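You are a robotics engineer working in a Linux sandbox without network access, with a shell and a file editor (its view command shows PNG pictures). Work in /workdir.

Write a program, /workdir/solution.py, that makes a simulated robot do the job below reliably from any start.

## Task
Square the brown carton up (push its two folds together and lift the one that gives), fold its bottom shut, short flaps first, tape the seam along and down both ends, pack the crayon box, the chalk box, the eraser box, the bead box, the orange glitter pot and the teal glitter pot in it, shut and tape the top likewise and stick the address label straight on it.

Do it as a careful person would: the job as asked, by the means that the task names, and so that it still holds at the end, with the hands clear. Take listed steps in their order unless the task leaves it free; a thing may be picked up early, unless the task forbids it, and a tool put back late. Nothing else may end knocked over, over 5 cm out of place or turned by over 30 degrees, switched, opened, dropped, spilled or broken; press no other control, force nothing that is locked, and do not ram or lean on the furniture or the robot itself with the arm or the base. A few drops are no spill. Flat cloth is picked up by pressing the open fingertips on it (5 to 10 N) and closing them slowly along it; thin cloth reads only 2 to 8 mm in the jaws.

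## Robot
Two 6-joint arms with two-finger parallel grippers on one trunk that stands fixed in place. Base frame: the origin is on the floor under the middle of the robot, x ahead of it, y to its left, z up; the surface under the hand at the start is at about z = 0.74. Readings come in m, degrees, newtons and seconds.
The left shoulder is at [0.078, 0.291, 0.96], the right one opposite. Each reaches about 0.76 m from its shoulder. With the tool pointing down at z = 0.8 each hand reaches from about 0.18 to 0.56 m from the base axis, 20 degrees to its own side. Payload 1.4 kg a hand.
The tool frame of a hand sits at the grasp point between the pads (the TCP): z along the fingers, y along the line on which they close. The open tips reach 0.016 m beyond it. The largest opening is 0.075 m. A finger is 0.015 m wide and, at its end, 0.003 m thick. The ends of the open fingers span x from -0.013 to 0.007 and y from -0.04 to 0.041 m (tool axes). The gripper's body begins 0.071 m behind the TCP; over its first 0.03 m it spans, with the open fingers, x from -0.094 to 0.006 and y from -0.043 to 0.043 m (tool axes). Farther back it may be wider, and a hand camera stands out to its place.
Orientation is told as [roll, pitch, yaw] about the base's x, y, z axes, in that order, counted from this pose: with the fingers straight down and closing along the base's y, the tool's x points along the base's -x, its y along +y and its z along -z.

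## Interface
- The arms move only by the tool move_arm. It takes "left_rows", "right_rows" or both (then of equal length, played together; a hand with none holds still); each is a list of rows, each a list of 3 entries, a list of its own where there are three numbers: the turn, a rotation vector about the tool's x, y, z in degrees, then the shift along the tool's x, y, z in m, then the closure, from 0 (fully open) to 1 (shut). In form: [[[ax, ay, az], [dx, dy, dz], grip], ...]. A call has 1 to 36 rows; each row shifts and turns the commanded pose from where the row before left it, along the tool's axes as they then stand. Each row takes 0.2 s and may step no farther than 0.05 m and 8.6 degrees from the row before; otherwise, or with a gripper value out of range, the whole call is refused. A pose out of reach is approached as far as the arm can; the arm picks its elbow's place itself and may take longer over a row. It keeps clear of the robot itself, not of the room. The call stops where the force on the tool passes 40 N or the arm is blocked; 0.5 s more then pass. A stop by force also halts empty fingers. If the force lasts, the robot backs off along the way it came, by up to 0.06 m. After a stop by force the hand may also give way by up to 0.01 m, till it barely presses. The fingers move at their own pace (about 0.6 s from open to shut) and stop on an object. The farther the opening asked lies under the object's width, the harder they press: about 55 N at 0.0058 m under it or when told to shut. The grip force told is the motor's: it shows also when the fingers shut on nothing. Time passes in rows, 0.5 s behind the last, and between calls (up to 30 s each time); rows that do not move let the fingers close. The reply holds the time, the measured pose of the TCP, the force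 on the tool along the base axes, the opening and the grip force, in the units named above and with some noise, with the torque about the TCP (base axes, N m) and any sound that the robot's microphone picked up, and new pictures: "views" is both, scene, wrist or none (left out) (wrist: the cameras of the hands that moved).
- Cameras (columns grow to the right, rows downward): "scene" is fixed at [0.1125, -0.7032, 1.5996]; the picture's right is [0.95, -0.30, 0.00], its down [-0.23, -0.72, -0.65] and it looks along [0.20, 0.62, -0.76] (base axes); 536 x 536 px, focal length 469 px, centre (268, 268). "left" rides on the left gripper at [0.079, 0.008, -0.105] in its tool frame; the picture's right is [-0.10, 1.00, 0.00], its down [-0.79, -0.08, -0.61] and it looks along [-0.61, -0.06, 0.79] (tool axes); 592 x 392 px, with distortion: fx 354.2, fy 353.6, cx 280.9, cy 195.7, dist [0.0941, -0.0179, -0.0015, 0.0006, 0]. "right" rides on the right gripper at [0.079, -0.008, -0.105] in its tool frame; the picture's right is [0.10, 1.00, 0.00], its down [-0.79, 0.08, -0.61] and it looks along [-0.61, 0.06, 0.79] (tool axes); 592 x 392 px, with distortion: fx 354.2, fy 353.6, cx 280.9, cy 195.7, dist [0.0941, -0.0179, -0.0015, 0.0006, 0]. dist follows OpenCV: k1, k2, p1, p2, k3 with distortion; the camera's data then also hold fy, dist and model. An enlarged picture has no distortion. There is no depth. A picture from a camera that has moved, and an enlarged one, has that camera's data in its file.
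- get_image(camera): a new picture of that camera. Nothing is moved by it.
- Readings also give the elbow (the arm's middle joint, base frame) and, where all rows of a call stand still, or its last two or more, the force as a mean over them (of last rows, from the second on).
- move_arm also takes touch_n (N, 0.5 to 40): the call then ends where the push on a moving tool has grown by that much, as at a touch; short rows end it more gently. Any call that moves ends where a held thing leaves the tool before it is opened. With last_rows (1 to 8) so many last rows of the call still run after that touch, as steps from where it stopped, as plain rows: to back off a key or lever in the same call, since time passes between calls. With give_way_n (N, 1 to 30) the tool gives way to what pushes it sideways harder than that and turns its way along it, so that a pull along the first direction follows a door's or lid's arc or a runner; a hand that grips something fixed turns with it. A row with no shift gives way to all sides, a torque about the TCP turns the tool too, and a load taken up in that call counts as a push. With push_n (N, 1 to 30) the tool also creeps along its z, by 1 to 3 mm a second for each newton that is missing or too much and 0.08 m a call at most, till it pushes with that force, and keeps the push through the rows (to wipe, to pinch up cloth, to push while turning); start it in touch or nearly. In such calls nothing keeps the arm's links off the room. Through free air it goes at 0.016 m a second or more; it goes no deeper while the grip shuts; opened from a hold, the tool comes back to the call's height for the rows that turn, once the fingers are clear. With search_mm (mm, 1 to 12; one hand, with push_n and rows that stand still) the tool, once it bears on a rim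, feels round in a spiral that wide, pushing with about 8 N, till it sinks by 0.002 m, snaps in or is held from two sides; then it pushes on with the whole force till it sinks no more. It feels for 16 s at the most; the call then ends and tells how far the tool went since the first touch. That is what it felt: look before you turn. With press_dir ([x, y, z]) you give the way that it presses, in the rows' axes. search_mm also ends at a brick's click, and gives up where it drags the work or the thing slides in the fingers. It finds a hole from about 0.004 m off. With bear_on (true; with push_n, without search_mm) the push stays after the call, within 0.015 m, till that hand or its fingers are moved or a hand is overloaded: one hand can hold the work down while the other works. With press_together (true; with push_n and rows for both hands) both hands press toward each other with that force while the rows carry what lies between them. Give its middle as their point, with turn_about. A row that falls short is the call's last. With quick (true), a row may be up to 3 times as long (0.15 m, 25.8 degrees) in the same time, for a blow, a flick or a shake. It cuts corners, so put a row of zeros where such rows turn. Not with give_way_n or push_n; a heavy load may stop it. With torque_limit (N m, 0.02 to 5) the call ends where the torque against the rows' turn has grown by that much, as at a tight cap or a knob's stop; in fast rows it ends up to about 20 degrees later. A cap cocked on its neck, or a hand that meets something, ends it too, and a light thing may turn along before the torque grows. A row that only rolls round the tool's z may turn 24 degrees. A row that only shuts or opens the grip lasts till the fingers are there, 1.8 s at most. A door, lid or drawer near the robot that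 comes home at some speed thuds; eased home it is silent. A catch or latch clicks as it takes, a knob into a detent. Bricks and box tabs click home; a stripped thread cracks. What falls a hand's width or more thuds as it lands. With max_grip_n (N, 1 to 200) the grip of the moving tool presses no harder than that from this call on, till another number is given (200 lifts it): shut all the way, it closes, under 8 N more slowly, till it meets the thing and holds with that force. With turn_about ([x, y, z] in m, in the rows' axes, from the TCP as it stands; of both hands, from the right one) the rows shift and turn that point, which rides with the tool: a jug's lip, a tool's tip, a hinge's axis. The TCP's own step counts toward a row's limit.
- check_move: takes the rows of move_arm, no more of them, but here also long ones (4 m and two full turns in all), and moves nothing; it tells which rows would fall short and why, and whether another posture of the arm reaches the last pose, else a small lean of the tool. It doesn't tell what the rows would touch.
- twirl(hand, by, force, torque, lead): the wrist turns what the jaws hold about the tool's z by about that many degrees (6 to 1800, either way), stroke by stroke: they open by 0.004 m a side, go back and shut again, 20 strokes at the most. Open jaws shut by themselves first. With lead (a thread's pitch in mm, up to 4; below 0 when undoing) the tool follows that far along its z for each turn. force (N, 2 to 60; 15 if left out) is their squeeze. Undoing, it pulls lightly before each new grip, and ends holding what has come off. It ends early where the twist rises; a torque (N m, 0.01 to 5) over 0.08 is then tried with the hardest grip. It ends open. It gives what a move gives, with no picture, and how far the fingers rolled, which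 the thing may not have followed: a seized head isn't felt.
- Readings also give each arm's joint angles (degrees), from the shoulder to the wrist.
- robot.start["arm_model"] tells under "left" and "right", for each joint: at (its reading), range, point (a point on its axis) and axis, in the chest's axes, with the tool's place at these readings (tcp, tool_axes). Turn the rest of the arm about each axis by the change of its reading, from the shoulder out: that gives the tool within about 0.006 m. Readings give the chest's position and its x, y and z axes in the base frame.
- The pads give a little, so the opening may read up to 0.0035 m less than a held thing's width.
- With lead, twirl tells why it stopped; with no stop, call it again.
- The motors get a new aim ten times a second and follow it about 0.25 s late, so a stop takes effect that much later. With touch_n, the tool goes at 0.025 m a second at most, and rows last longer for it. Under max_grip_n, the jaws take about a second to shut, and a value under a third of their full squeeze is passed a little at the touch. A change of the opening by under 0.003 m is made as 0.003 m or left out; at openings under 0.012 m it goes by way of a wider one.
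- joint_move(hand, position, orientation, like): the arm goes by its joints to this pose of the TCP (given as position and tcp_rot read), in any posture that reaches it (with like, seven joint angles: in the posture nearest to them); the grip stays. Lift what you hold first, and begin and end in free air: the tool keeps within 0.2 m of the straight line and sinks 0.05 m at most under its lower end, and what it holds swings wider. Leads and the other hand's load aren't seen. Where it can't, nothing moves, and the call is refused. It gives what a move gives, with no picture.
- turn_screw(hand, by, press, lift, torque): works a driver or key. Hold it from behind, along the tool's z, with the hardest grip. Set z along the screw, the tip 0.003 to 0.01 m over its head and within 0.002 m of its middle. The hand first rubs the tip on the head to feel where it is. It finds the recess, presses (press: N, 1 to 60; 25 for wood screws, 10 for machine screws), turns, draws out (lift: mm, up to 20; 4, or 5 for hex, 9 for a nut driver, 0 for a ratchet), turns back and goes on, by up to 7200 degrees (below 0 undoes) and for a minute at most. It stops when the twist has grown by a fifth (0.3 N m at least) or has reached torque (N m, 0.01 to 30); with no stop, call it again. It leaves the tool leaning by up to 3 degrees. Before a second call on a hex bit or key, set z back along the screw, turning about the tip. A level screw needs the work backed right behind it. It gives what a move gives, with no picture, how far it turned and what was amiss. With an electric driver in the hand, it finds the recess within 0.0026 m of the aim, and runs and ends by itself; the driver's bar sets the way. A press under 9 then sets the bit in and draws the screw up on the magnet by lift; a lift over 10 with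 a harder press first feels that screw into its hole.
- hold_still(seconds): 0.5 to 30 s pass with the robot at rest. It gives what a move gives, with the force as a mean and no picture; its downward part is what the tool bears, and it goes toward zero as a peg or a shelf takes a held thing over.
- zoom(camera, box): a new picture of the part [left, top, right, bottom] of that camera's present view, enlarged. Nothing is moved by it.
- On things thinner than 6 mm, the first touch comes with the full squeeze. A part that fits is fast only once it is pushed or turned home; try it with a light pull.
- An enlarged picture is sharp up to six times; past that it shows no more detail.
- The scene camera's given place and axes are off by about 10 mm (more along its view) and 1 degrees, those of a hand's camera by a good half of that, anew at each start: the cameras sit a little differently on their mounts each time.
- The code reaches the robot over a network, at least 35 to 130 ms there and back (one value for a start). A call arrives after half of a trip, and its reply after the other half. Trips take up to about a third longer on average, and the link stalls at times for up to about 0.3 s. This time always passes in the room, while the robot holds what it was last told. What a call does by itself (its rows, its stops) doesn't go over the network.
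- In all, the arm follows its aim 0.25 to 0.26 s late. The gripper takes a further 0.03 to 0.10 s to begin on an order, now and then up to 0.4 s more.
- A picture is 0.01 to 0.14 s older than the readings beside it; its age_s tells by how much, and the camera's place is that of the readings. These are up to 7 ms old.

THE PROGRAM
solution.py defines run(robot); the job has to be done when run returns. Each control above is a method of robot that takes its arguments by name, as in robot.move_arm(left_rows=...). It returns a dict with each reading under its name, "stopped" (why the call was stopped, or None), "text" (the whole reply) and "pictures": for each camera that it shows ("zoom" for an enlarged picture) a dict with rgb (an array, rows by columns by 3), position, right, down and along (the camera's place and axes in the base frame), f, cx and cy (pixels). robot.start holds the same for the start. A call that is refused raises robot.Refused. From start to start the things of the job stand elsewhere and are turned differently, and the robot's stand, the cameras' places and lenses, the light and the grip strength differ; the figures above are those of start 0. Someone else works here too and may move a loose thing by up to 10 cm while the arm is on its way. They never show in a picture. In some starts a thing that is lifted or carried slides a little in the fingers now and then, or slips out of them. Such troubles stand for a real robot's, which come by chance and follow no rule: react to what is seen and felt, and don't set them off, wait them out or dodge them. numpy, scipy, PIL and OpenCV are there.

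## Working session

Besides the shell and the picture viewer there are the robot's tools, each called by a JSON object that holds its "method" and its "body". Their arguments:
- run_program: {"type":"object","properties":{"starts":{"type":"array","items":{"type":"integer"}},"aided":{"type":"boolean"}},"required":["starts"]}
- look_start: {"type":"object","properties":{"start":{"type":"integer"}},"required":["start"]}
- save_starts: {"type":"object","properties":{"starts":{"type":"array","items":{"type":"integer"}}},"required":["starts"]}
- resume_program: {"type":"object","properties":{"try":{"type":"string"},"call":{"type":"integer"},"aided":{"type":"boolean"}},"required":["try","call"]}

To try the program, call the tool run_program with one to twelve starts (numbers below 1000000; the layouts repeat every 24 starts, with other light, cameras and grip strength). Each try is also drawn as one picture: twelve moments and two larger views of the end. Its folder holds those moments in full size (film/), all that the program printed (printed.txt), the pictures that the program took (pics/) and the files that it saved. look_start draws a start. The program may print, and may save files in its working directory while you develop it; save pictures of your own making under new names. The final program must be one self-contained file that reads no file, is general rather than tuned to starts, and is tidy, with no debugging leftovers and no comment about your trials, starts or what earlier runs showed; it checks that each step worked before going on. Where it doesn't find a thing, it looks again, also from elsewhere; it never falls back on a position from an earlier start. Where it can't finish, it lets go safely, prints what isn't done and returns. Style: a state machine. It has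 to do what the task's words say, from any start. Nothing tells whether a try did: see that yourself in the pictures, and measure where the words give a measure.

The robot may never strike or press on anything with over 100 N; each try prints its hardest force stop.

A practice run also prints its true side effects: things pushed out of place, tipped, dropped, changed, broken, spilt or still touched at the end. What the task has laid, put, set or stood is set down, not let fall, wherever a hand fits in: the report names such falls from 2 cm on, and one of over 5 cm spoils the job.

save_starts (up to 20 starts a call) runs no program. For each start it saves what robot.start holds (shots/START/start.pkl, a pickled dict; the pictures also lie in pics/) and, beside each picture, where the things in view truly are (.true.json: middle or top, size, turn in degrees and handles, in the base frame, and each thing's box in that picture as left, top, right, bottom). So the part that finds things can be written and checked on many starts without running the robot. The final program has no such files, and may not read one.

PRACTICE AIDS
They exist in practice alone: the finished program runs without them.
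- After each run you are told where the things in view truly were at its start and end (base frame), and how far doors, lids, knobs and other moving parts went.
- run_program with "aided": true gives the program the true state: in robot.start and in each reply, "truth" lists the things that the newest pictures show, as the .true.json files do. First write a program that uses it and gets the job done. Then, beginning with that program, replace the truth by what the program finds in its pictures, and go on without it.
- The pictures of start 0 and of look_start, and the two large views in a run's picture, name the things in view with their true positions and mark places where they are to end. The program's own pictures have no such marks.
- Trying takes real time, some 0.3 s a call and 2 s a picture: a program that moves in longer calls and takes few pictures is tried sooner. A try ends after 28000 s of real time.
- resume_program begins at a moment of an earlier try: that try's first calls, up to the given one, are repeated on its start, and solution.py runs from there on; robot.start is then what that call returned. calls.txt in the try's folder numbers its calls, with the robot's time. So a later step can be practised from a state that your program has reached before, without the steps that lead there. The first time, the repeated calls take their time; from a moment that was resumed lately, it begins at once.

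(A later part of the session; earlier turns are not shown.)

```bash
cd /workdir; dev/l.sh 4 0.55
```

```text
/workdir/runs/015_start12
#83 t123 15 l (389,311,740) e(-4,0,-4) r(0,1,0) f(0,-16,-1) w0 | r (396,-49,746) e(2,6,4) r(1,-1,0) f(0,14,0) w0
#84 t125  l (389,310,740) e(-5,-2,-4) r(0,1,0) f(0,-15,0) w0 | r (395,-49,778) e(1,1,-7) r(1,0,0) f(-2,14,1) w0
   #85 pop  Fb:0 Lb:0 Rb:-0 Lt:0 Kw:178 Lw:2 Rw:2 in (356,212,827) -90.0 F (396,205,751) tilt 5
#86 t127 30 l (389,305,741) e(-4,6,-3) r(2,1,-1) f(0,-10,4) w0 | r (393,-51,805) e(-1,-2,-7) r(-1,0,-1) f(-1,6,6) w0
   #87 30  Fb:0 Lb:0 Rb:-0 Lt:0 Kw:177 Lw:3 Rw:3 in (356,212,834) -90.0 F (396,201,758) tilt 8
#88 t128 45 l (391,288,743) e(-2,3,-1) r(1,0,-1) f(0,-5,4) w0 | r (395,-36,842) e(1,2,0) r(1,0,0) f(-1,6,0) w0
   #89 45  Lb:0 Rb:-0 Lt:0 Rt:-0 Kw:137 Lw:43 Rw:43 in (359,181,820) -90.0 F (398,182,744) tilt 1
#90 t130 60 l (392,279,743) e(-2,7,-1) r(2,0,-1) f(0,-4,4) w0 | r (395,-19,866) e(1,1,0) r(1,0,0) f(-1,4,0) w0
   #91 60  Lb:0 Rb:-0 Lt:0 Rt:-0 Kw:124 Lw:56 Rw:56 in (359,172,820) -90.0 F (399,173,744) tilt 1
#92 t131 75 l (392,265,743) e(-1,6,-1) r(2,0,0) f(0,-3,3) w0 | r (396,7,887) e(2,3,7) r(2,0,0) f(-1,3,-1) w0
   #93 75  Lb:0 Rb:-0 Lt:0 Rt:-0 Kw:107 Lw:73 Rw:73 in (360,158,821) -90.0 F (399,159,744) tilt 1
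#94 t133 88 l (392,252,743) e(-1,4,-1) r(2,0,0) f(0,-1,4) w0 | r (393,28,894) e(-1,2,9) r(1,0,0) f(0,4,-1) w0
   #95 88  Lb:0 Rb:-0 Lt:0 Rt:-0 Kw:93 Lw:87 Rw:87 in (359,145,821) -90.0 F (398,146,745) tilt 2
== sq #95 t133 wall 24
#96 t134 off l (393,248,745) e(0,0,1) r(0,0,0) f(0,-1,2) w0 | r (393,-23,881) e(-1,-1,-8) r(0,1,-1) f(-1,-2,2) w0
   #97 off  Lb:0 Rb:-0 Lt:0 Rt:-0 Kw:112 Lw:68 Rw:68 in (359,141,822) -91.0 F (398,143,745) tilt 2
#98 t135 off l (396,277,766) e(3,-1,-4) r(-1,0,0) f(-1,2,2) w0 | r (392,-25,882) e(-2,-2,-8) r(0,1,0) f(-1,-1,1) w0
   #99 off  Kb:0 Lb:0 Kt:0 Lt:0 Kw:152 Lw:28 Rw:28 in (356,156,818) -91.0 F (395,155,742) tilt 0
   #101 wait  Kb:0 Lb:0 Kt:0 Lt:0 Kw:152 Lw:28 Rw:28 in (356,156,818) -91.0 F (395,155,742) tilt 0
   #103 wait  Kb:0 Lb:0 Kt:0 Lt:0 Kw:152 Lw:28 Rw:28 in (356,156,818) -91.0 F (395,155,742) tilt 0
== tube #103 t157 wall 45
end #103 t157 wall 45
```

View /workdir/tmp/m.png

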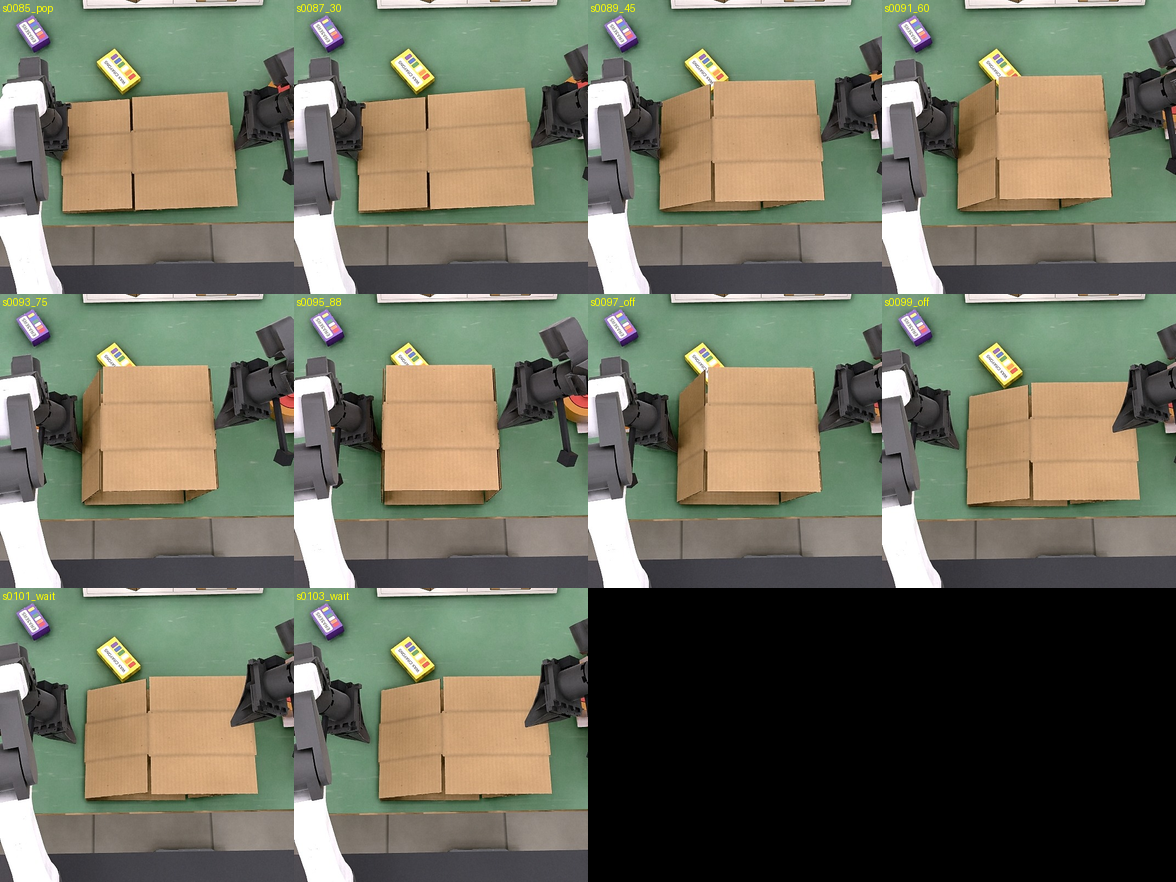

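```bash
cd /workdir
cat > dev/e12.py <<'EOF'
def experiment(job, body, state):
    body.park('left')
    G=level(.464,-.186,TABLE,2)
    n=0
    for tgt,R,d in [((.07,0,.03),rot(Y,-10)@DOWN@rot(Z,0),.24),((.115,0,.03),rot(Y,-25)@DOWN,.19),((.11,0,.03),rot(Z,-20)@rot(X,-25)@rot(Y,-20)@DOWN,.2),((.11,0,.03),rot(Z,20)@rot(X,50)@rot(Y,-20)@DOWN,.2),((-.07,0,.03),rot(Y,15)@DOWN,.24)]:
        P=body.viewpoint('right',G@vec(*tgt),d,R,.3)
        try: body.travel('right',P,0)
        except Trouble as e: log(e); continue
        body.settle('right'); c=body.look('right'); keep(c,'gun%d'%n); n+=1
        pickle.dump((c.rgb.astype(np.uint8),c.pose.p,c.pose.R,c.f,c.c,c.dist),open('cam%d.pkl'%n,'wb'))
    body.park('right'); snap('gun',G@vec(.05,0,.03),.13)
EOF
dev/b.sh dev/e12.py runs/008_start12/ck_0074_square.pkl
```

```text
resume: runs/008_start12/ck_0074_square.pkl
```

{"method": "resume_program", "body": {"try": "008_start12", "call": 74, "aided": true}}

```text
start 12: the program ran to its end; ended at 128 s after 17 calls; force stops 0; side effects: none; picture: runs/016_start12/film.png
truly, at the start (base frame, m): brown carton middle [0.397, 0.204, 0.742], turned -90.0 degrees; crayon box middle [0.587, 0.189, 0.75], turned 38.0 degrees; brown carton inside top [0.357, 0.204, 0.818], turned -90.0 degrees; chalk box middle [0.353, 0.5, 0.752], turned 122.0 degrees; eraser box middle [0.683, 0.383, 0.754], turned 34.0 degrees; bead box middle [0.46, 0.548, 0.755], turned -141.0 degrees; orange glitter pot middle [0.454, 0.361, 0.761], turned 73.0 degrees; teal glitter pot middle [0.462, 0.461, 0.761], turned 142.0 degrees; address label middle [0.425, -0.325, 0.815], turned -90.0 degrees; brown carton back bottom flap middle [0.314, 0.054, 0.751], turned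 to 0.0 degrees (shut 90.0, open 0.0); brown carton back wall middle [0.398, 0.054, 0.751], turned to 178.0 degrees (shut 90.0, open 0.0); brown carton front bottom flap middle [0.313, 0.204, 0.742], turned to 0.0 degrees (shut 90.0, open 0.0); brown carton back top flap middle [0.482, 0.055, 0.751], turned to 0.0 degrees (shut 90.0, open 0.0); brown carton left bottom flap middle [0.317, 0.234, 0.748], turned to 0.0 degrees (shut 90.0, open 0.0); brown carton left wall middle [0.397, 0.234, 0.748], turned to 2.0 degrees (shut 90.0, open 0.0); red tape gun middle [0.464, -0.186, 0.769], turned 2.0 degrees
truly, at the end (base frame, m): crayon box middle [0.587, 0.189, 0.75], turned 38.0 degrees; brown carton inside top [0.357, 0.204, 0.818], turned -90.0 degrees; chalk box middle [0.353, 0.5, 0.752], turned 122.0 degrees; eraser box middle [0.683, 0.383, 0.754], turned 34.0 degrees; bead box middle [0.46, 0.548, 0.755], turned -141.0 degrees; orange glitter pot middle [0.454, 0.361, 0.761], turned 73.0 degrees; teal glitter pot middle [0.462, 0.461, 0.761], turned 142.0 degrees; address label middle [0.425, -0.325, 0.815], turned -90.0 degrees; label feeder middle [0.451, -0.325, 0.777], turned -90.0 degrees; brown carton left bottom flap middle [0.317, 0.234, 0.748], turned to 0.0 degrees (shut 90.0, open 0.0); brown carton left wall middle [0.397, 0.234, 0.748], turned to 2.0 degrees (shut 90.0, open 0.0); brown carton front bottom flap middle [0.313, 0.204, 0.742], turned to 0.0 degrees (shut 90.0, open 0.0); brown carton left top flap middle [0.476, 0.235, 0.748], turned to 0.0 degrees (shut 90.0, open 0.0)
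truly, parts that move: brown carton back bottom flap turns from 90 (shut) to 0 (open) degrees: 0 at the start, 0 to 0 on the way, 0 at the end; brown carton back wall turns from 90 (shut) to 0 (open) degrees: 178 at the start, 178 to 178 on the way, 178 at the end; brown carton front bottom flap turns from 90 (shut) to 0 (open) degrees: 0 at the start, 0 to 0 on the way, 0 at the end; brown carton back top flap turns from 90 (shut) to 0 (open) degrees: 0 at the start, 0 to 0 on the way, 0 at the end; brown carton left bottom flap turns from 90 (shut) to 0 (open) degrees: 0 at the start, 0 to 0 on the way, 0 at the end; brown carton left wall turns from 90 (shut) to 0 (open) degrees: 2 at the start, 2 to 2 on the way, 2 at the end; brown carton left top flap turns from 90 (shut) to 0 (open) degrees: 0 at the start, 0 to 0 on the way, 0 at the end; brown carton front top flap turns from 90 (shut) to 0 (open) degrees: 0 at the start, 0 to 0 on the way, 0 at the end
```

```bash
cd /workdir; dev/l.sh 3 0.85
```

```text
/workdir/runs/016_start12
the right arm cannot reach
the right arm cannot reach
   #91 gun  Fb:0 Lb:0 Lt:0 Lw:2 in (357,204,818) -90.0 
end #91 t128 wall 18
```

View /workdir/tmp/m.png

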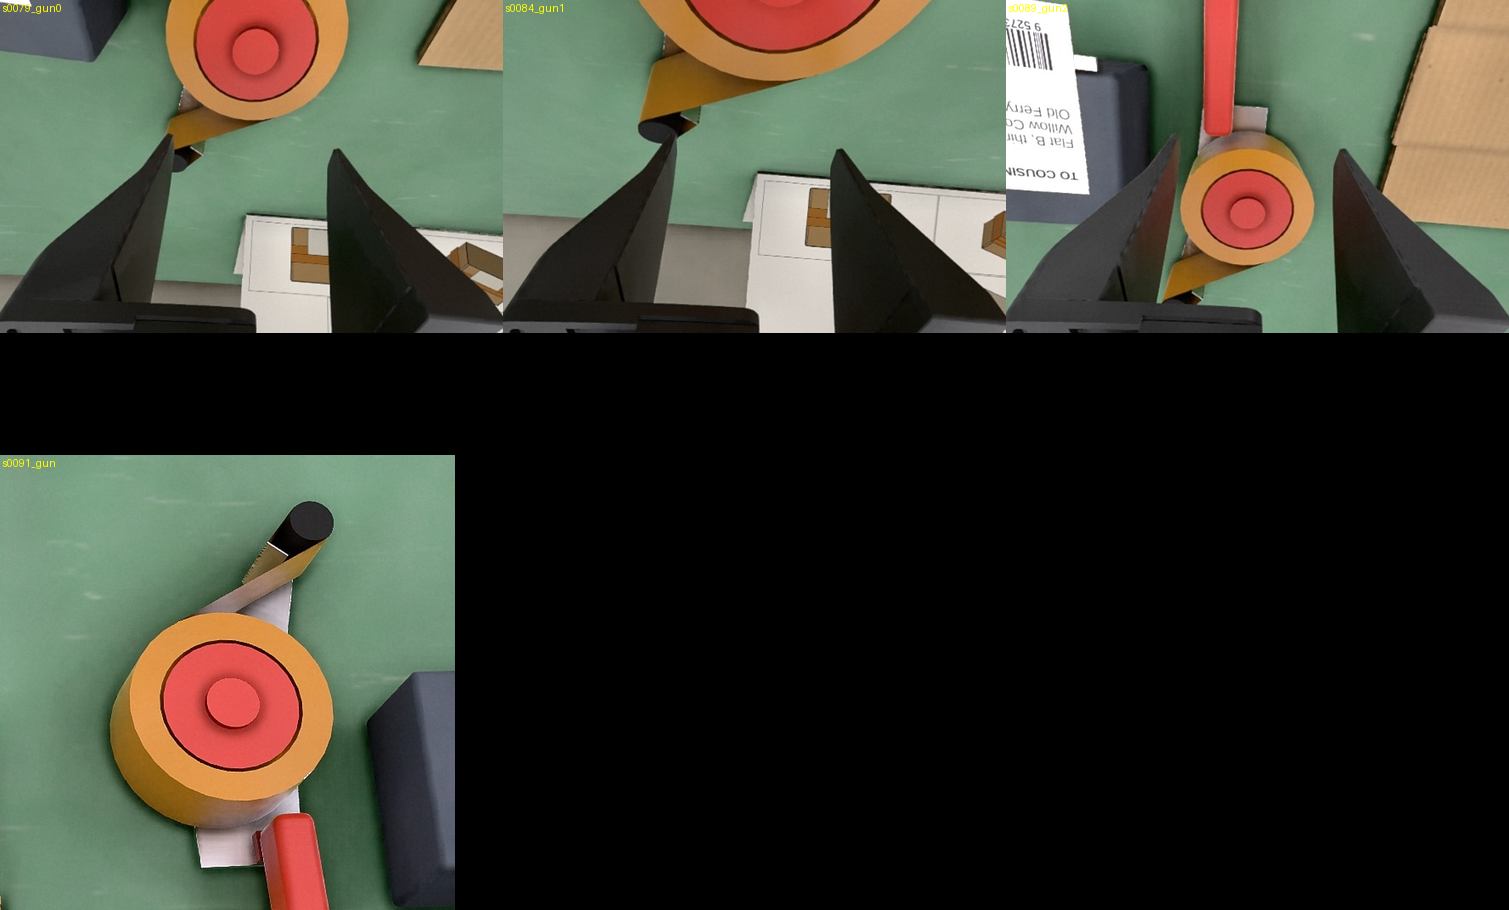

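```bash
cd /workdir; cat > dev/layouts.py <<'EOF'
import json,glob,sys,numpy as np
def layout(n):
    T={}
    for f in sorted(glob.glob(f'/workdir/shots/{n}/pics/*.true.json')):
        for t in json.load(open(f))['things']: T.setdefault(t['name'],t)
    return T
if __name__=='__main__':
  for n in range(24):
    T=layout(n); c=T['brown carton']; y=np.radians(c['yaw']); m=np.array(c['centre'][:2])+.075*np.array([np.cos(y),np.sin(y)])
    g=T.get('red tape gun'); l=T.get('address label')
    R=np.array([[np.cos(y),-np.sin(y)],[np.sin(y),np.cos(y)]])
    goods=' '.join('%s(%d,%d)'%((k[:2],)+tuple(100*np.array(T[k]['centre'][:2]))) for k in ['crayon box','chalk box','eraser box','bead box','orange glitter pot','teal glitter pot'] if k in T)
    print('%2d flat(%d,%d)%4d'%(n,100*m[0],100*m[1],c['yaw']),'grip(%d,%d)%d'%(100*g['handles'][0][0],100*g['handles'][0][1],g['yaw']) if g else '-','lab(%d,%d)%d'%(100*l['centre'][0],100*l['centre'][1],l['yaw']) if l else '-',goods)
EOF
python3 dev/layouts.py
```

```text
Traceback (most recent call last):
  File "/workdir/dev/layouts.py", line 9, in <module>
    T=layout(n); c=T['brown carton']; y=np.radians(c['yaw']); m=np.array(c['centre'][:2])+.075*np.array([np.cos(y),np.sin(y)])
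                   ~^^^^^^^^^^^^^^^^
KeyError: 'brown carton'
```

View /workdir/tmp/scenes1.png

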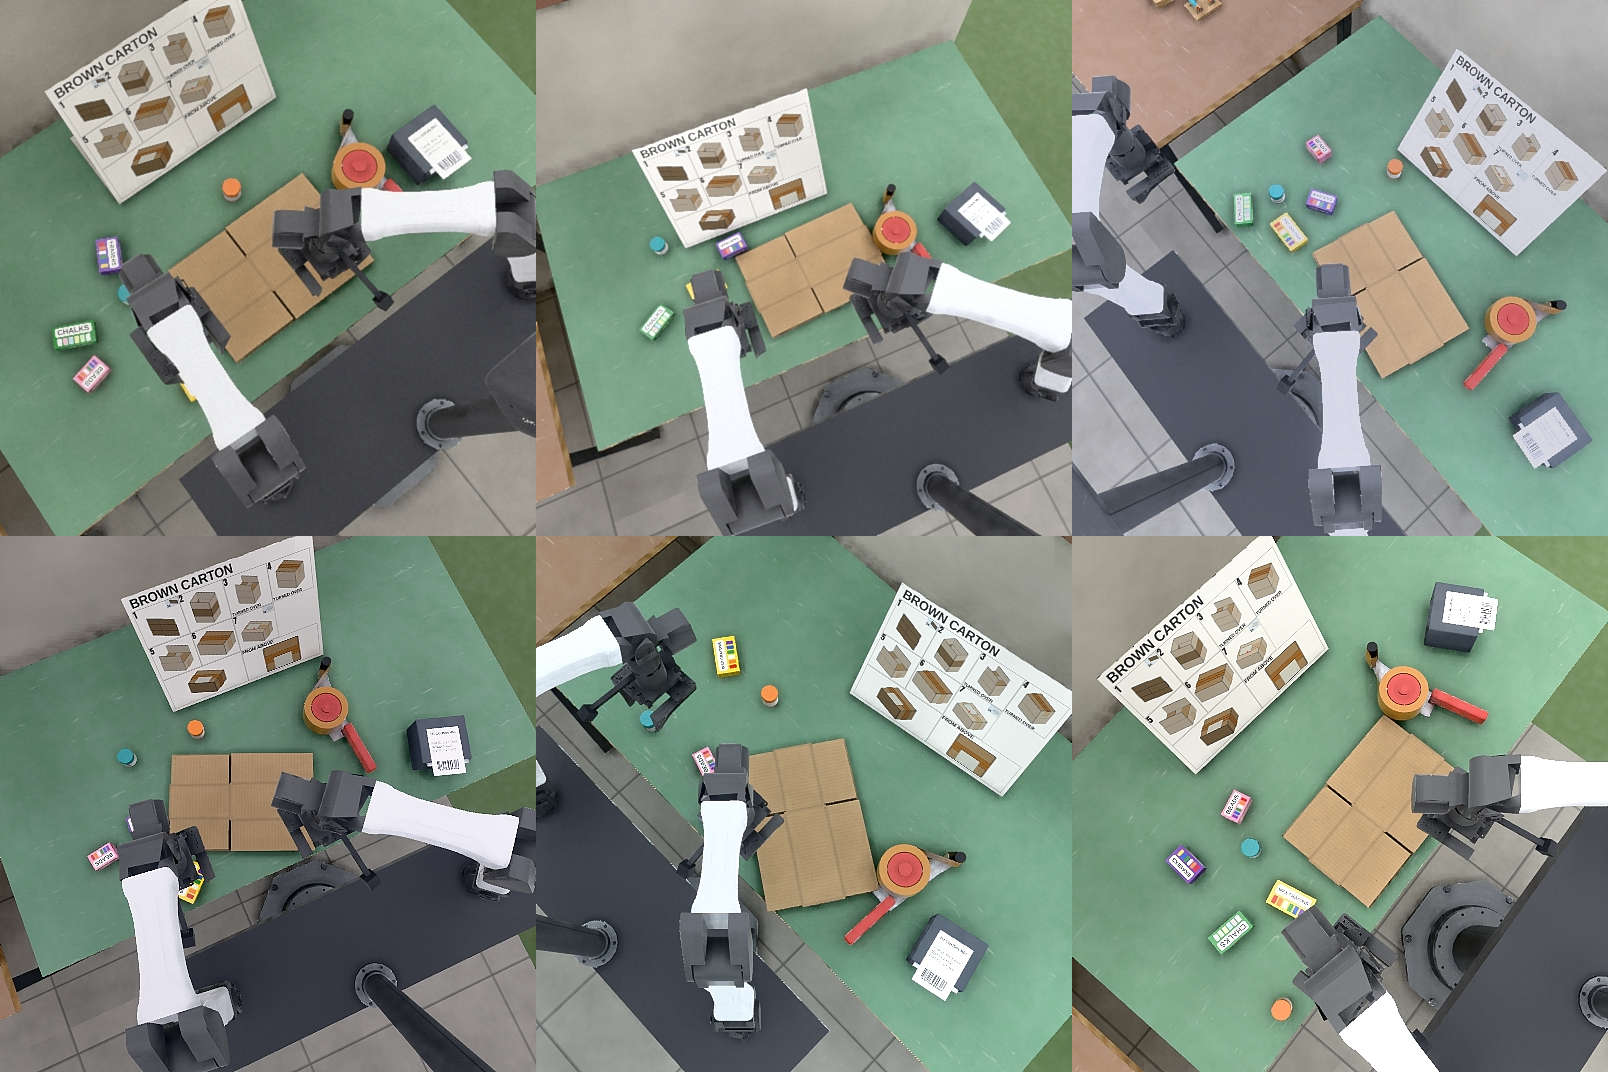

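```bash
cd /workdir; python3 - <<'EOF'
p='dev/layouts.py'; s=open(p).read()
s=s.replace("c=T['brown carton']; y=np.radians(c['yaw']); m=np.array(c['centre'][:2])+.075*np.array([np.cos(y),np.sin(y)])","c=T['brown carton inside']; y=np.radians(c['yaw']); m=np.array(c['top'][:2])+.075*np.array([np.cos(y),np.sin(y)])+.04*np.array([-np.sin(y),np.cos(y)])")
open(p,'w').write(s)
EOF
python3 dev/layouts.py
```

```text
 0 flat(40,-2)  14 grip(25,-30)9 lab(40,-48)-103 cr(27,19) ch(27,43) er(38,41) be(55,39) or(44,27) te(44,18)
 1 flat(50,-2) -26 grip(38,-26)-2 lab(48,-48)-86 cr(40,36) ch(74,25) er(51,34) be(46,20) or(36,23) te(30,35)
 2 flat(37,14) -61 - lab(28,-34)-81 cr(29,41) ch(50,41) er(54,53) be(39,40) or(45,52) te(52,22)
 3 flat(44,11) -70 - lab(54,-38)-65 cr(68,9) ch(49,37) er(60,26) be(57,48) or(69,29) te(64,37)
 4 flat(43,-4)-108 - lab(37,-46)-71 cr(52,48) ch(66,34) er(50,23) be(60,20) or(40,22) te(52,33)
 5 flat(43,7)-110 - lab(46,-35)-74 cr(48,37) ch(50,57) er(63,46) be(38,49) or(61,33) te(72,27)
 6 flat(40,4) -90 - lab(37,-37)-90 cr(31,31) ch(52,44) er(61,30) be(43,46) or(57,1) te(52,31)
 7 flat(51,3) -87 - lab(45,-41)-70 cr(57,31) ch(53,46) er(65,21) be(45,30) or(36,37) te(73,39)
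 8 flat(49,5)-102 - lab(51,-41)-100 cr(40,32) ch(35,45) er(52,33) be(61,45) or(72,28) te(44,42)
 9 flat(44,9)-114 - lab(34,-39)-108 cr(31,28) ch(35,39) er(47,35) be(45,45) or(65,13) te(65,31)
10 flat(43,-9)-124 - lab(41,-50)-78 cr(58,32) ch(42,41) er(30,5) be(37,15) or(58,17) te(34,31)
11 flat(50,-4) -91 - lab(60,-51)-61 cr(52,21) ch(57,34) er(74,29) be(73,13) or(40,39) te(65,18)
12 flat(39,12) -90 grip(37,-20)2 lab(42,-32)-90 cr(58,18) ch(35,50) er(68,38) be(46,54) or(45,36) te(46,46)
13 flat(32,0) -94 - lab(40,-45)-65 cr(34,30) ch(31,41) er(56,1) be(54,36) or(50,13) te(56,27)
14 flat(44,3) -97 - lab(57,-40)-89 cr(39,35) ch(51,39) er(65,28) be(66,48) or(61,37) te(45,50)
15 flat(51,2) -68 grip(43,-26)1 lab(46,-44)-110 cr(43,29) ch(42,40) er(69,6) be(67,42) or(71,18) te(61,33)
16 flat(33,-5) -96 - lab(31,-51)-82 cr(50,32) ch(35,24) er(56,16) or(46,17) te(28,18)
17 flat(49,7) -80 - lab(51,-37)-65 cr(63,48) ch(47,43) er(73,28) be(49,55) or(75,50) te(57,36)
18 flat(53,14)  -8 - lab(44,-36)-122 cr(46,33) ch(46,45) er(60,40) be(55,53) or(69,48) te(34,49)
19 flat(28,-1)-102 - lab(43,-43)-104 cr(57,18) ch(30,45) er(23,35) be(55,29) or(32,21) te(42,18)
20 flat(44,10) -94 grip(38,-18)2 lab(55,-35)-74 cr(65,12) ch(44,49) er(71,47) be(71,33) or(59,42) te(42,37)
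21 flat(49,0) -69 - lab(44,-42)-94 cr(48,32) ch(35,29) er(38,42) be(48,42) or(63,34) te(66,43)
22 flat(38,-4)-109 grip(35,-36)15 lab(48,-50)-113 cr(45,21) ch(28,25) er(62,-1) be(42,42) or(58,15) te(46,33)
23 flat(36,5)-117 - lab(43,-36)-81 cr(34,30) ch(30,45) er(47,30) be(54,51) or(48,40) te(68,42)
```

```bash
cd /workdir; cat > dev/gunortho.py <<'EOF'
import sys,pickle,json,glob; sys.path.insert(0,'/workdir/tmp')
from lib import *
from PIL import Image
def cam(n):
    rgb,p,R,f,c,d=pickle.load(open(f'/workdir/runs/016_start12/cam{n}.pkl','rb')); k=object.__new__(Camera); k.rgb=rgb.astype(np.float32); k.pose=Pose(p,R); k.f=f;k.c=c;k.dist=d; return k
ck=sorted(glob.glob('/workdir/runs/016_start12/pics/*zoom*.png'))[-1]; j=json.load(open(ck[:-4]+'.json')); j['rgb']=np.array(Image.open(ck).convert('RGB'))
import zlib
st=pickle.loads(zlib.decompress(open('/workdir/runs/008_start12/ck_0074_square.pkl','rb').read()))
se=st[2][2]['body'][2]['scene_error'][2]; sc=Camera(j); sc=sc.placed(Pose(*se)@sc.pose)
G=level(.464,-.186,TABLE,2); out=[]
for k,z in [(sc,.003),(sc,.055),(cam(3),.055),(cam(3),.042)]:
    P=grid((-.17,-.08),(.17,.08),.0005,z)[::-1,::-1]
    im=k.sample(k.project(G@P)).clip(0,255).astype(np.uint8).copy()
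    for x in np.arange(-.16,.17,.02): r=int((.17-x)/.0005); im[r,::6]=255; cv2.putText(im,'%d'%round(x*1000),(0,r),0,.35,(255,255,0))
    for y in np.arange(-.06,.07,.02): r=int((.08-y)/.0005); im[::6,r]=255; cv2.putText(im,'%d'%round(y*1000),(r,10),0,.35,(255,255,0))
    out.append(im)
Image.fromarray(np.hstack(out)).save('/workdir/tmp/m.png')
EOF
python3 dev/gunortho.py
```

```text
(no output)
```

View /workdir/tmp/m.png

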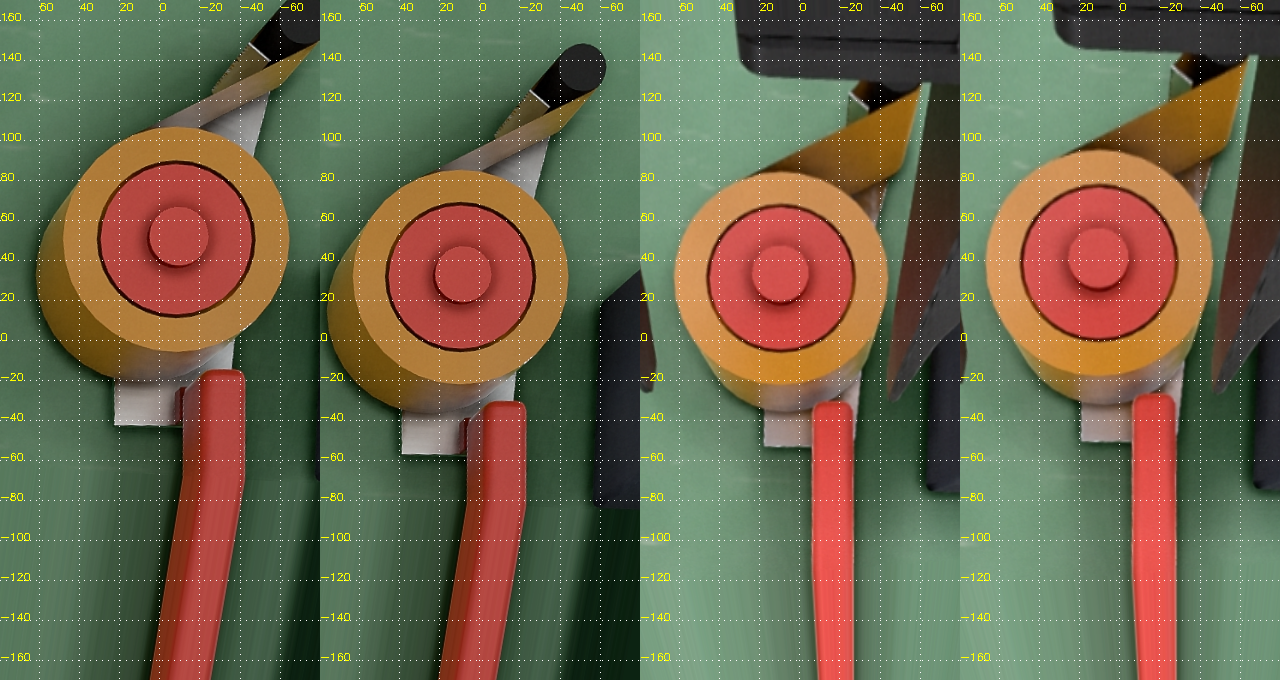

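```bash
cd /workdir
cat > dev/reach1.py <<'EOF'
import sys; sys.path.insert(0,'/workdir/tmp')
from lib import *
def tool(B,x,z,lam,al,rev):
    G=B@Pose(vec(x,0,z),np.column_stack([-(sin(lam)*X+cos(lam)*Z),-(cos(lam)*X-sin(lam)*Z),Y]))
    return G@Pose(vec(-.192,.034,-.005),rot(Y,-al)@rot(Z,180*rev)@DOWN)
def room(hand,B,H,al,rev):
    keys=[(-.117,H-.045,range(-40,11,10)),(-.115,H+.01,range(-30,31,10)),(0,H+.012,range(-10,71,10)),(.115,H+.01,range(30,81,10)),(.117,H-.045,range(55,81,10)),(.117,H-.05,[35])]
    return min(max(room_in_joints(joint_angles(hand,tool(B,x,z,l,al,rev))) for l in ls) for x,z,ls in keys)
for H in (.09,.165):
 for hand in ('right','left'):
  for rev in (0,1):
    s='%.3f %5s rev%d '%(H,hand,rev)
    for bx,by in [(.32,0),(.40,0),(.47,0),(.52,0),(.52,-.08),(.47,.08)]:
        best=max((room(hand,level(bx,by,TABLE,psi),H,al,rev),psi,al) for psi in range(0,360,15) for al in ((0,15,30,45,55) if not rev else (-15,0,15,30)))
        s+=' | (%.2f,%.2f) %3.0f psi%3d a%2d'%((bx,by)+best)
    print(s)
EOF
time python3 dev/reach1.py
```

```text
0.090 right rev0  | (0.32,0.00)   1 psi210 a30 | (0.40,0.00)  -5 psi195 a55 | (0.47,0.00)  -7 psi180 a30 | (0.52,0.00) -17 psi180 a15 | (0.52,-0.08) -12 psi165 a30 | (0.47,0.08) -14 psi180 a30
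0.090 right rev1  | (0.32,0.00)  21 psi150 a15 | (0.40,0.00)  29 psi150 a15 | (0.47,0.00)  32 psi150 a30 | (0.52,0.00)  39 psi150 a30 | (0.52,-0.08)  34 psi150 a30 | (0.47,0.08)  37 psi150 a15
0.090  left rev0  | (0.32,0.00)   6 psi120 a55 | (0.40,0.00)  -7 psi105 a45 | (0.47,0.00) -10 psi105 a30 | (0.52,0.00) -13 psi105 a30 | (0.52,-0.08) -19 psi 90 a30 | (0.47,0.08)  -7 psi120 a45
0.090  left rev1  | (0.32,0.00)  24 psi 60 a15 | (0.40,0.00)  28 psi 60 a15 | (0.47,0.00)  31 psi 90 a30 | (0.52,0.00)  35 psi 75 a15 | (0.52,-0.08)  39 psi 60 a15 | (0.47,0.08)  31 psi 75 a15
0.165 right rev0  | (0.32,0.00)   1 psi210 a30 | (0.40,0.00)   1 psi195 a15 | (0.47,0.00) -12 psi180 a15 | (0.52,0.00) -18 psi165 a30 | (0.52,-0.08) -12 psi165 a30 | (0.47,0.08) -23 psi180 a15
0.165 right rev1  | (0.32,0.00)  26 psi165 a15 | (0.40,0.00)  34 psi150 a15 | (0.47,0.00)  39 psi150 a15 | (0.52,0.00)  38 psi120 a 0 | (0.52,-0.08)  41 psi135 a15 | (0.47,0.08)  44 psi150 a15
0.165  left rev0  | (0.32,0.00)   3 psi105 a30 | (0.40,0.00)  -3 psi105 a30 | (0.47,0.00) -10 psi105 a30 | (0.52,0.00) -20 psi105 a30 | (0.52,-0.08) -25 psi 90 a30 | (0.47,0.08)  -0 psi120 a30
0.165  left rev1  | (0.32,0.00)  27 psi 45 a 0 | (0.40,0.00)  32 psi 75 a15 | (0.47,0.00)  41 psi 75 a15 | (0.52,0.00)  44 psi 75 a15 | (0.52,-0.08)  40 psi 60 a 0 | (0.47,0.08)  33 psi 60 a 0
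real	0m24.404s
user	0m24.464s
sys	0m0.040s
```

```bash
cd /workdir
cat > dev/gunlib.py <<'EOF'
ROLLER=vec(.137,-.051,.029)
def gun_grip(rev,al=0,x=-.055):
    return tip_at(vec(x,-.017,.005),rot(Y,-al)@rot(Z,180*rev)@DOWN)
def gun_true():
    t=SPY.truth['red tape gun']; log('   gun',t['call'],t['centre'],t['yaw'],t['tilt'],t.get('handles')); return t
def gun_on(B,x,z,lam):
    R=np.column_stack([-(sin(lam)*X+cos(lam)*Z),-(cos(lam)*X-sin(lam)*Z),Y])
    return B@Pose(vec(x,0,z)-R@ROLLER,R)
def take(body,P,grip=1):
    up=P.shifted(.07*Z); body.travel('right',up,.35); body.move(right=P.shifted(.025*Z)); body.settle('right'); body.move(right=P,speed=.05); body.settle('right',tries=1); arms('at',['right'])
    body.move(right=[1,1,1,1]); arms('shut',['right'])
EOF
cat dev/gunlib.py - > dev/e13.py <<'EOF'
def experiment(job, body, state):
    G=level(.464,-.186,TABLE,2); r=body.right
    g0=gun_grip(0,10); take(body,G@g0)
    body.move(right=(G@g0).shifted(.06*Z),speed=.06); arms('lift',['right']); snap('lift',G.p,.25); gun_true()
    body.settle('right'); arms('lift',['right']); body.wait(2); log(SPY.last['right_wrist_force'],SPY.last['right_ft_torque'],r.strain); snap('lift',G.p,.25); gun_true()
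    P=level(.45,-.02,TABLE+.013,-30)
    body.move(right=(P@g0).shifted(.04*Z)); body.settle('right'); body.move(right=P@g0,speed=.04); arms('put',['right'])
    body.move(right=[.3,.3,.3,(P@g0).shifted(.07*Z)]); snap('put',P.p,.25); t=gun_true()
    P=level(*t['centre'][:2],t['centre'][2]-.029,t['yaw']); g1=gun_grip(1,10); log('room',r.room(P@g1))
    take(body,P@g1); r.held=r.pose.inverse()@P
    body.move(right=(P@g1).shifted(.1*Z),speed=.06); body.settle('right'); arms('lift',['right']); snap('lift2',P.p,.25); gun_true(); keep(body.look('right'),'w')
    checkpoint('held')
EOF
dev/b.sh dev/e13.py runs/008_start12/ck_0074_square.pkl
```

```text
resume: runs/008_start12/ck_0074_square.pkl
```

{"method": "resume_program", "body": {"try": "008_start12", "call": 74, "aided": true}}

```text
start 12: the program ran to its end; ended at 151 s after 32 calls; force stops 0; side effects: mailing gun is still touched; picture: runs/017_start12/film.png
truly, at the start (base frame, m): brown carton middle [0.397, 0.204, 0.742], turned -90.0 degrees; crayon box middle [0.587, 0.189, 0.75], turned 38.0 degrees; brown carton inside top [0.357, 0.204, 0.818], turned -90.0 degrees; chalk box middle [0.353, 0.5, 0.752], turned 122.0 degrees; eraser box middle [0.683, 0.383, 0.754], turned 34.0 degrees; bead box middle [0.46, 0.548, 0.755], turned -141.0 degrees; orange glitter pot middle [0.454, 0.361, 0.761], turned 73.0 degrees; teal glitter pot middle [0.462, 0.461, 0.761], turned 142.0 degrees; address label middle [0.425, -0.325, 0.815], turned -90.0 degrees; brown carton back bottom flap middle [0.314, 0.054, 0.751], turned to 0.0 degrees (shut 90.0, open 0.0); brown carton back wall middle [0.398, 0.054, 0.751], turned to 178.0 degrees (shut 90.0, open 0.0); brown carton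 front bottom flap middle [0.313, 0.204, 0.742], turned to 0.0 degrees (shut 90.0, open 0.0); brown carton back top flap middle [0.482, 0.055, 0.751], turned to 0.0 degrees (shut 90.0, open 0.0); brown carton left bottom flap middle [0.317, 0.234, 0.748], turned to 0.0 degrees (shut 90.0, open 0.0); brown carton left wall middle [0.397, 0.234, 0.748], turned to 2.0 degrees (shut 90.0, open 0.0); red tape gun middle [0.464, -0.186, 0.769], turned 2.0 degrees
truly, at the end (base frame, m): crayon box middle [0.587, 0.189, 0.75], turned 38.0 degrees; brown carton inside top [0.357, 0.204, 0.818], turned -90.0 degrees; chalk box middle [0.353, 0.5, 0.752], turned 122.0 degrees; eraser box middle [0.683, 0.383, 0.754], turned 34.0 degrees; bead box middle [0.46, 0.548, 0.755], turned -141.0 degrees; orange glitter pot middle [0.454, 0.361, 0.761], turned 73.0 degrees; teal glitter pot middle [0.462, 0.461, 0.761], turned 142.0 degrees; address label middle [0.425, -0.325, 0.815], turned -90.0 degrees; red tape gun middle [0.445, -0.02, 0.879], turned -30.0 degrees; brown carton back wall middle [0.398, 0.054, 0.751], turned to 178.0 degrees (shut 90.0, open 0.0); brown carton back bottom flap middle [0.314, 0.054, 0.751], turned to 0.0 degrees (shut 90.0, open 0.0); brown carton back top flap middle [0.482, 0.055, 0.751], turned to 0.4 degrees (shut 90.0, open 0.0); brown carton front bottom flap middle [0.313, 0.204, 0.742], turned to 0.0 degrees (shut 90.0, open 0.0); brown carton front top flap middle [0.481, 0.205, 0.742], turned to 0.0 degrees (shut 90.0, open 0.0); brown carton left wall middle [0.397, 0.234, 0.748], turned to 2.0 degrees (shut 90.0, open 0.0); brown carton left bottom flap middle [0.317, 0.234, 0.748], turned to 0.0 degrees (shut 90.0, open 0.0)
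truly, parts that move: brown carton back bottom flap turns from 90 (shut) to 0 (open) degrees: 0 at the start, 0 to 0 on the way, 0 at the end; brown carton back wall turns from 90 (shut) to 0 (open) degrees: 178 at the start, 178 to 178 on the way, 178 at the end; brown carton front bottom flap turns from 90 (shut) to 0 (open) degrees: 0 at the start, 0 to 0 on the way, 0 at the end; brown carton back top flap turns from 90 (shut) to 0 (open) degrees: 0 at the start, 0 to 0.4 on the way, 0.4 at the end; brown carton left bottom flap turns from 90 (shut) to 0 (open) degrees: 0 at the start, 0 to 0 on the way, 0 at the end; brown carton left wall turns from 90 (shut) to 0 (open) degrees: 2 at the start, 2 to 2 on the way, 2 at the end; brown carton left top flap turns from 90 (shut) to 0 (open) degrees: 0 at the start, 0 to 0 on the way, 0 at the end; brown carton front top flap turns from 90 (shut) to 0 (open) degrees: 0 at the start, 0 to 0 on the way, 0 at the end
```

```bash
cd /workdir; dev/l.sh 3 0.7
```

```text
/workdir/runs/017_start12
#79 t115 at r (408,-205,746) e(-2,0,1) r(0,0,0) f(1,0,-6) w49
#80 t117 shut r (410,-205,746) e(1,0,1) r(0,0,0) f(1,0,-5) w22
#81 t119 lift r (391,-210,788) e(-19,-5,-17) r(-1,4,0) f(0,0,13) w22
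   #82 lift  Kb:0 Fb:0 Lb:0 Kt:0 Kw:178 Lw:2 in (357,204,818) -90.0 
   gun 82 [0.446, -0.19, 0.806] 2.0 5 [[0.353, -0.21, 0.814]]
#85 t122 lift r (409,-206,805) e(0,-1,0) r(0,0,0) f(1,0,8) w22
[6.0, 1.0, -5.6] [-0.15, 0.38, -0.04] [-0.406 -3.047 -0.16  -2.973 -1.308 -0.806]
   #87 lift  Kb:0 Fb:0 Lb:0 Kt:0 Kw:178 Lw:2 in (357,204,818) -90.0 
   gun 87 [0.464, -0.185, 0.827] 2.0 0 [[0.371, -0.205, 0.828]]
#92 t132 put r (388,-11,757) e(-6,-4,-1) r(-1,1,0) f(2,1,-5) w22
   #94 put  Kb:0 Fb:0 Lb:0 Kt:0 Ft:0 Kw:178 Lw:2 in (357,201,822) -90.0 
   gun 94 [0.444, -0.021, 0.777] -30.0 2 [[0.354, 0.01, 0.779]]
room 24.007293169057263
#99 t144 at r (388,-8,752) e(0,1,-1) r(0,0,0) f(-1,-1,0) w49
#100 t145 shut r (388,-8,752) e(0,0,-1) r(0,0,0) f(-1,-1,0) w22
#104 t151 lift r (388,-10,853) e(0,-1,0) r(0,0,0) f(0,0,12) w22
   #105 lift2  Kb:0 Fb:0 Lb:0 Kt:0 Ft:0 Kw:178 Lw:2 in (357,204,818) -90.0 
   gun 105 [0.445, -0.02, 0.879] -30.0 2 [[0.355, 0.012, 0.88]]
== held #106 t151 wall 42
end #106 t151 wall 42
```

View /workdir/tmp/m.png

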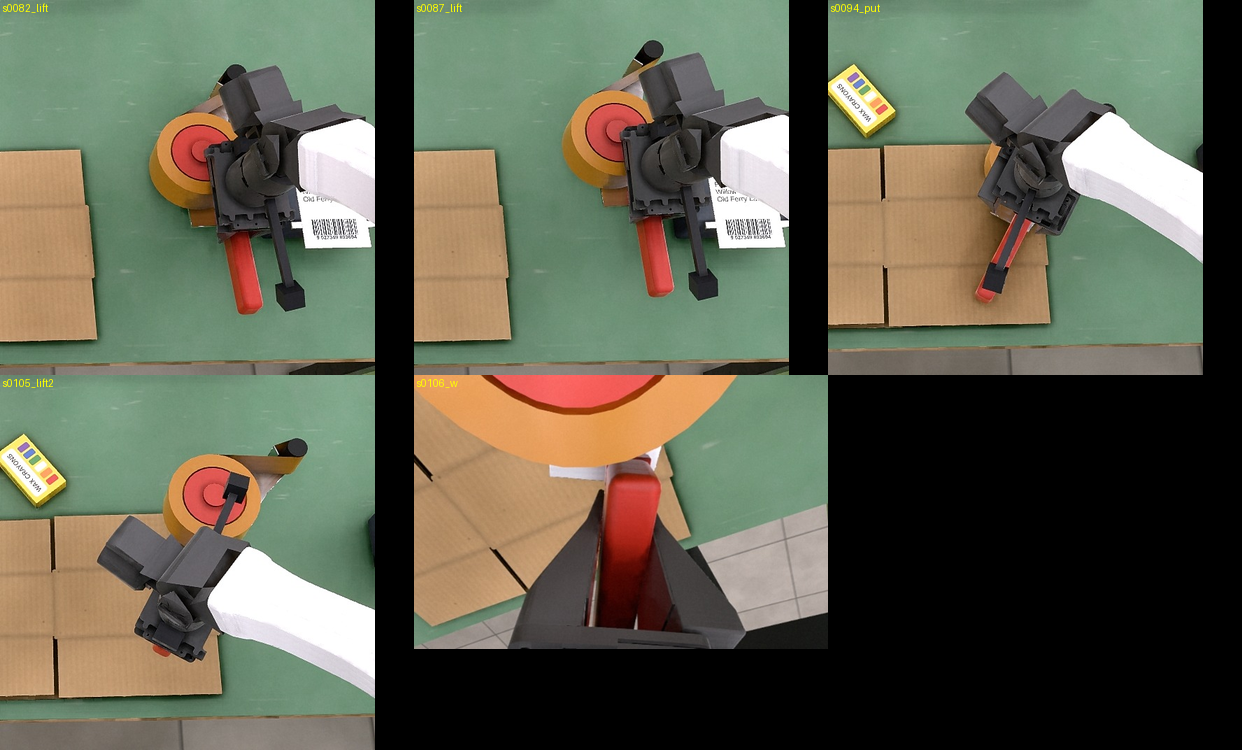

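```bash
cd /workdir; cat dev/gunlib.py - > dev/e14.py <<'EOF'
def experiment(job, body, state):
    r=body.right; H=r.held; Hi=H.inverse()
    B=level(.40,.03,TABLE+.012,165)
    def T(x,z,lam): return gun_on(B,x,z+.012,lam)@Hi
    r.weight=5.; r.weight_at=H@vec(.02,0,.028); r.presses_at=H@ROLLER
    eye=Pose(B@vec(0,-.26,.13),axes(B.R@vec(0,.26,-.10),y=-Z)); 
    best=None
    for roll in range(0,360,30):
      for dx in (-.1,0,.1):
        p=B@vec(dx,-.26,.14); e=Pose(p,axes(B@vec(0,0,.03)-p,y=-Z)@rot(Z,roll)); P=e@Pose(vec(0,0,0),rot(X,-10))@body.eye('left').inverse()
        s=min(body.left.room(P),20)+300*min(body.clearance('left',body.left.angles(P),[CLUTTER])[0],.03)
        if best is None or s>best[0]: best=(s,P,roll,dx)
    log(best[0],best[2:]); body.travel('left',best[1],0)
    body.travel('right',T(-.07,.08,30),pace=.6); S=[]
    q0=r.aim.copy()
    for sg in (1,-1,1,-1):
        body.play({'right':[(q0+sg*4*k/4,1,np.zeros(3)) for k in [1,2,3,4,3,2,1,0]]}); S.append(r.strain.copy()); log(r.strain,r.aim-r.q)
    log('mean strain',np.mean(S,0),'bias',r.bias)
    def see(tag):
        arms(tag,['right']); log('    roller',ints(1000*B.local(r.pose@H@ROLLER))); keep(body.look('left'),tag)
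    body.move(right=T(-.07,.015,30)); body.settle('right'); see('above')
    body.move(right=T(-.07,0,30),speed=.03); body.move(right=-6*Z); see('press'); log([k for k in SPY.truth if 'carton' not in k])
    body.move(right=T(0,0,30),speed=.04); see('roll'); snap('roll',B.p,.2)
    body.move(right=T(.04,0,30),speed=.04); see('roll2'); checkpoint('rolled')
    body.move(right=(T(.06,.03,30),0*Z),speed=.04); see('lift'); snap('lift',B.p,.2); log([k for k in SPY.truth if 'carton' not in k])
    for lam in (0,-20,-35,-50,-65):
        body.move(right=T(.08,.035,lam),speed=.04); see(lam)
    body.move(right=T(.10,.08,-50),speed=.04); see('away'); snap('away',B.p,.2)
EOF
dev/b.sh dev/e14.py runs/017_start12/ck_0106_held.pkl
```

```text
resume: runs/017_start12/ck_0106_held.pkl
```

{"method": "resume_program", "body": {"try": "017_start12", "call": 106, "aided": true}}

```text
start 12: the program ran to its end; ended at 201 s after 35 calls; force stops 0; side effects: mailing gun is still touched; picture: runs/018_start12/film.png
truly, at the start (base frame, m): brown carton middle [0.397, 0.204, 0.742], turned -90.0 degrees; crayon box middle [0.587, 0.189, 0.75], turned 38.0 degrees; brown carton inside top [0.357, 0.204, 0.818], turned -90.0 degrees; chalk box middle [0.353, 0.5, 0.752], turned 122.0 degrees; eraser box middle [0.683, 0.383, 0.754], turned 34.0 degrees; bead box middle [0.46, 0.548, 0.755], turned -141.0 degrees; orange glitter pot middle [0.454, 0.361, 0.761], turned 73.0 degrees; teal glitter pot middle [0.462, 0.461, 0.761], turned 142.0 degrees; address label middle [0.425, -0.325, 0.815], turned -90.0 degrees; brown carton back bottom flap middle [0.314, 0.054, 0.751], turned to 0.0 degrees (shut 90.0, open 0.0); brown carton back wall middle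 [0.398, 0.054, 0.751], turned to 178.0 degrees (shut 90.0, open 0.0); brown carton front bottom flap middle [0.313, 0.204, 0.742], turned to 0.0 degrees (shut 90.0, open 0.0); brown carton back top flap middle [0.482, 0.055, 0.751], turned to 0.0 degrees (shut 90.0, open 0.0); brown carton left bottom flap middle [0.317, 0.234, 0.748], turned to 0.0 degrees (shut 90.0, open 0.0); brown carton left wall middle [0.397, 0.234, 0.748], turned to 2.0 degrees (shut 90.0, open 0.0); red tape gun middle [0.464, -0.186, 0.769], turned 2.0 degrees
truly, at the end (base frame, m): crayon box middle [0.587, 0.189, 0.75], turned 38.0 degrees; brown carton inside top [0.357, 0.204, 0.818], turned -90.0 degrees; chalk box middle [0.353, 0.5, 0.752], turned 122.0 degrees; eraser box middle [0.683, 0.383, 0.754], turned 34.0 degrees; bead box middle [0.46, 0.548, 0.755], turned -141.0 degrees; teal glitter pot middle [0.462, 0.461, 0.761], turned 142.0 degrees; address label middle [0.425, -0.325, 0.815], turned -90.0 degrees; red tape gun middle [0.442, 0.017, 0.887], turned 163.0 degrees; brown carton left wall middle [0.397, 0.234, 0.748], turned to 2.0 degrees (shut 90.0, open 0.0); brown carton front top flap middle [0.481, 0.205, 0.742], turned to 0.0 degrees (shut 90.0, open 0.0); brown carton front bottom flap middle [0.313, 0.204, 0.742], turned to 0.0 degrees (shut 90.0, open 0.0); brown carton left top flap middle [0.476, 0.235, 0.748], turned to -0.0 degrees (shut 90.0, open 0.0); brown carton left bottom flap middle [0.317, 0.234, 0.748], turned to 0.0 degrees (shut 90.0, open 0.0); brown carton back wall middle [0.398, 0.054, 0.751], turned to 178.0 degrees (shut 90.0, open 0.0); brown carton back top flap middle [0.482, 0.055, 0.751], turned to 0.4 degrees (shut 90.0, open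 0.0); brown carton back bottom flap middle [0.314, 0.054, 0.751], turned to 0.0 degrees (shut 90.0, open 0.0)
truly, parts that move: brown carton back bottom flap turns from 90 (shut) to 0 (open) degrees: 0 at the start, 0 to 0 on the way, 0 at the end; brown carton back wall turns from 90 (shut) to 0 (open) degrees: 178 at the start, 178 to 178 on the way, 178 at the end; brown carton front bottom flap turns from 90 (shut) to 0 (open) degrees: 0 at the start, 0 to 0 on the way, 0 at the end; brown carton back top flap turns from 90 (shut) to 0 (open) degrees: 0 at the start, 0 to 0.4 on the way, 0.4 at the end; brown carton left bottom flap turns from 90 (shut) to 0 (open) degrees: 0 at the start, 0 to 0 on the way, 0 at the end; brown carton left wall turns from 90 (shut) to 0 (open) degrees: 2 at the start, 2 to 2 on the way, 2 at the end; brown carton left top flap turns from 90 (shut) to 0 (open) degrees: 0 at the start, 0 to 0 on the way, -0 at the end; brown carton front top flap turns from 90 (shut) to 0 (open) degrees: 0 at the start, 0 to 0 on the way, 0 at the end
```

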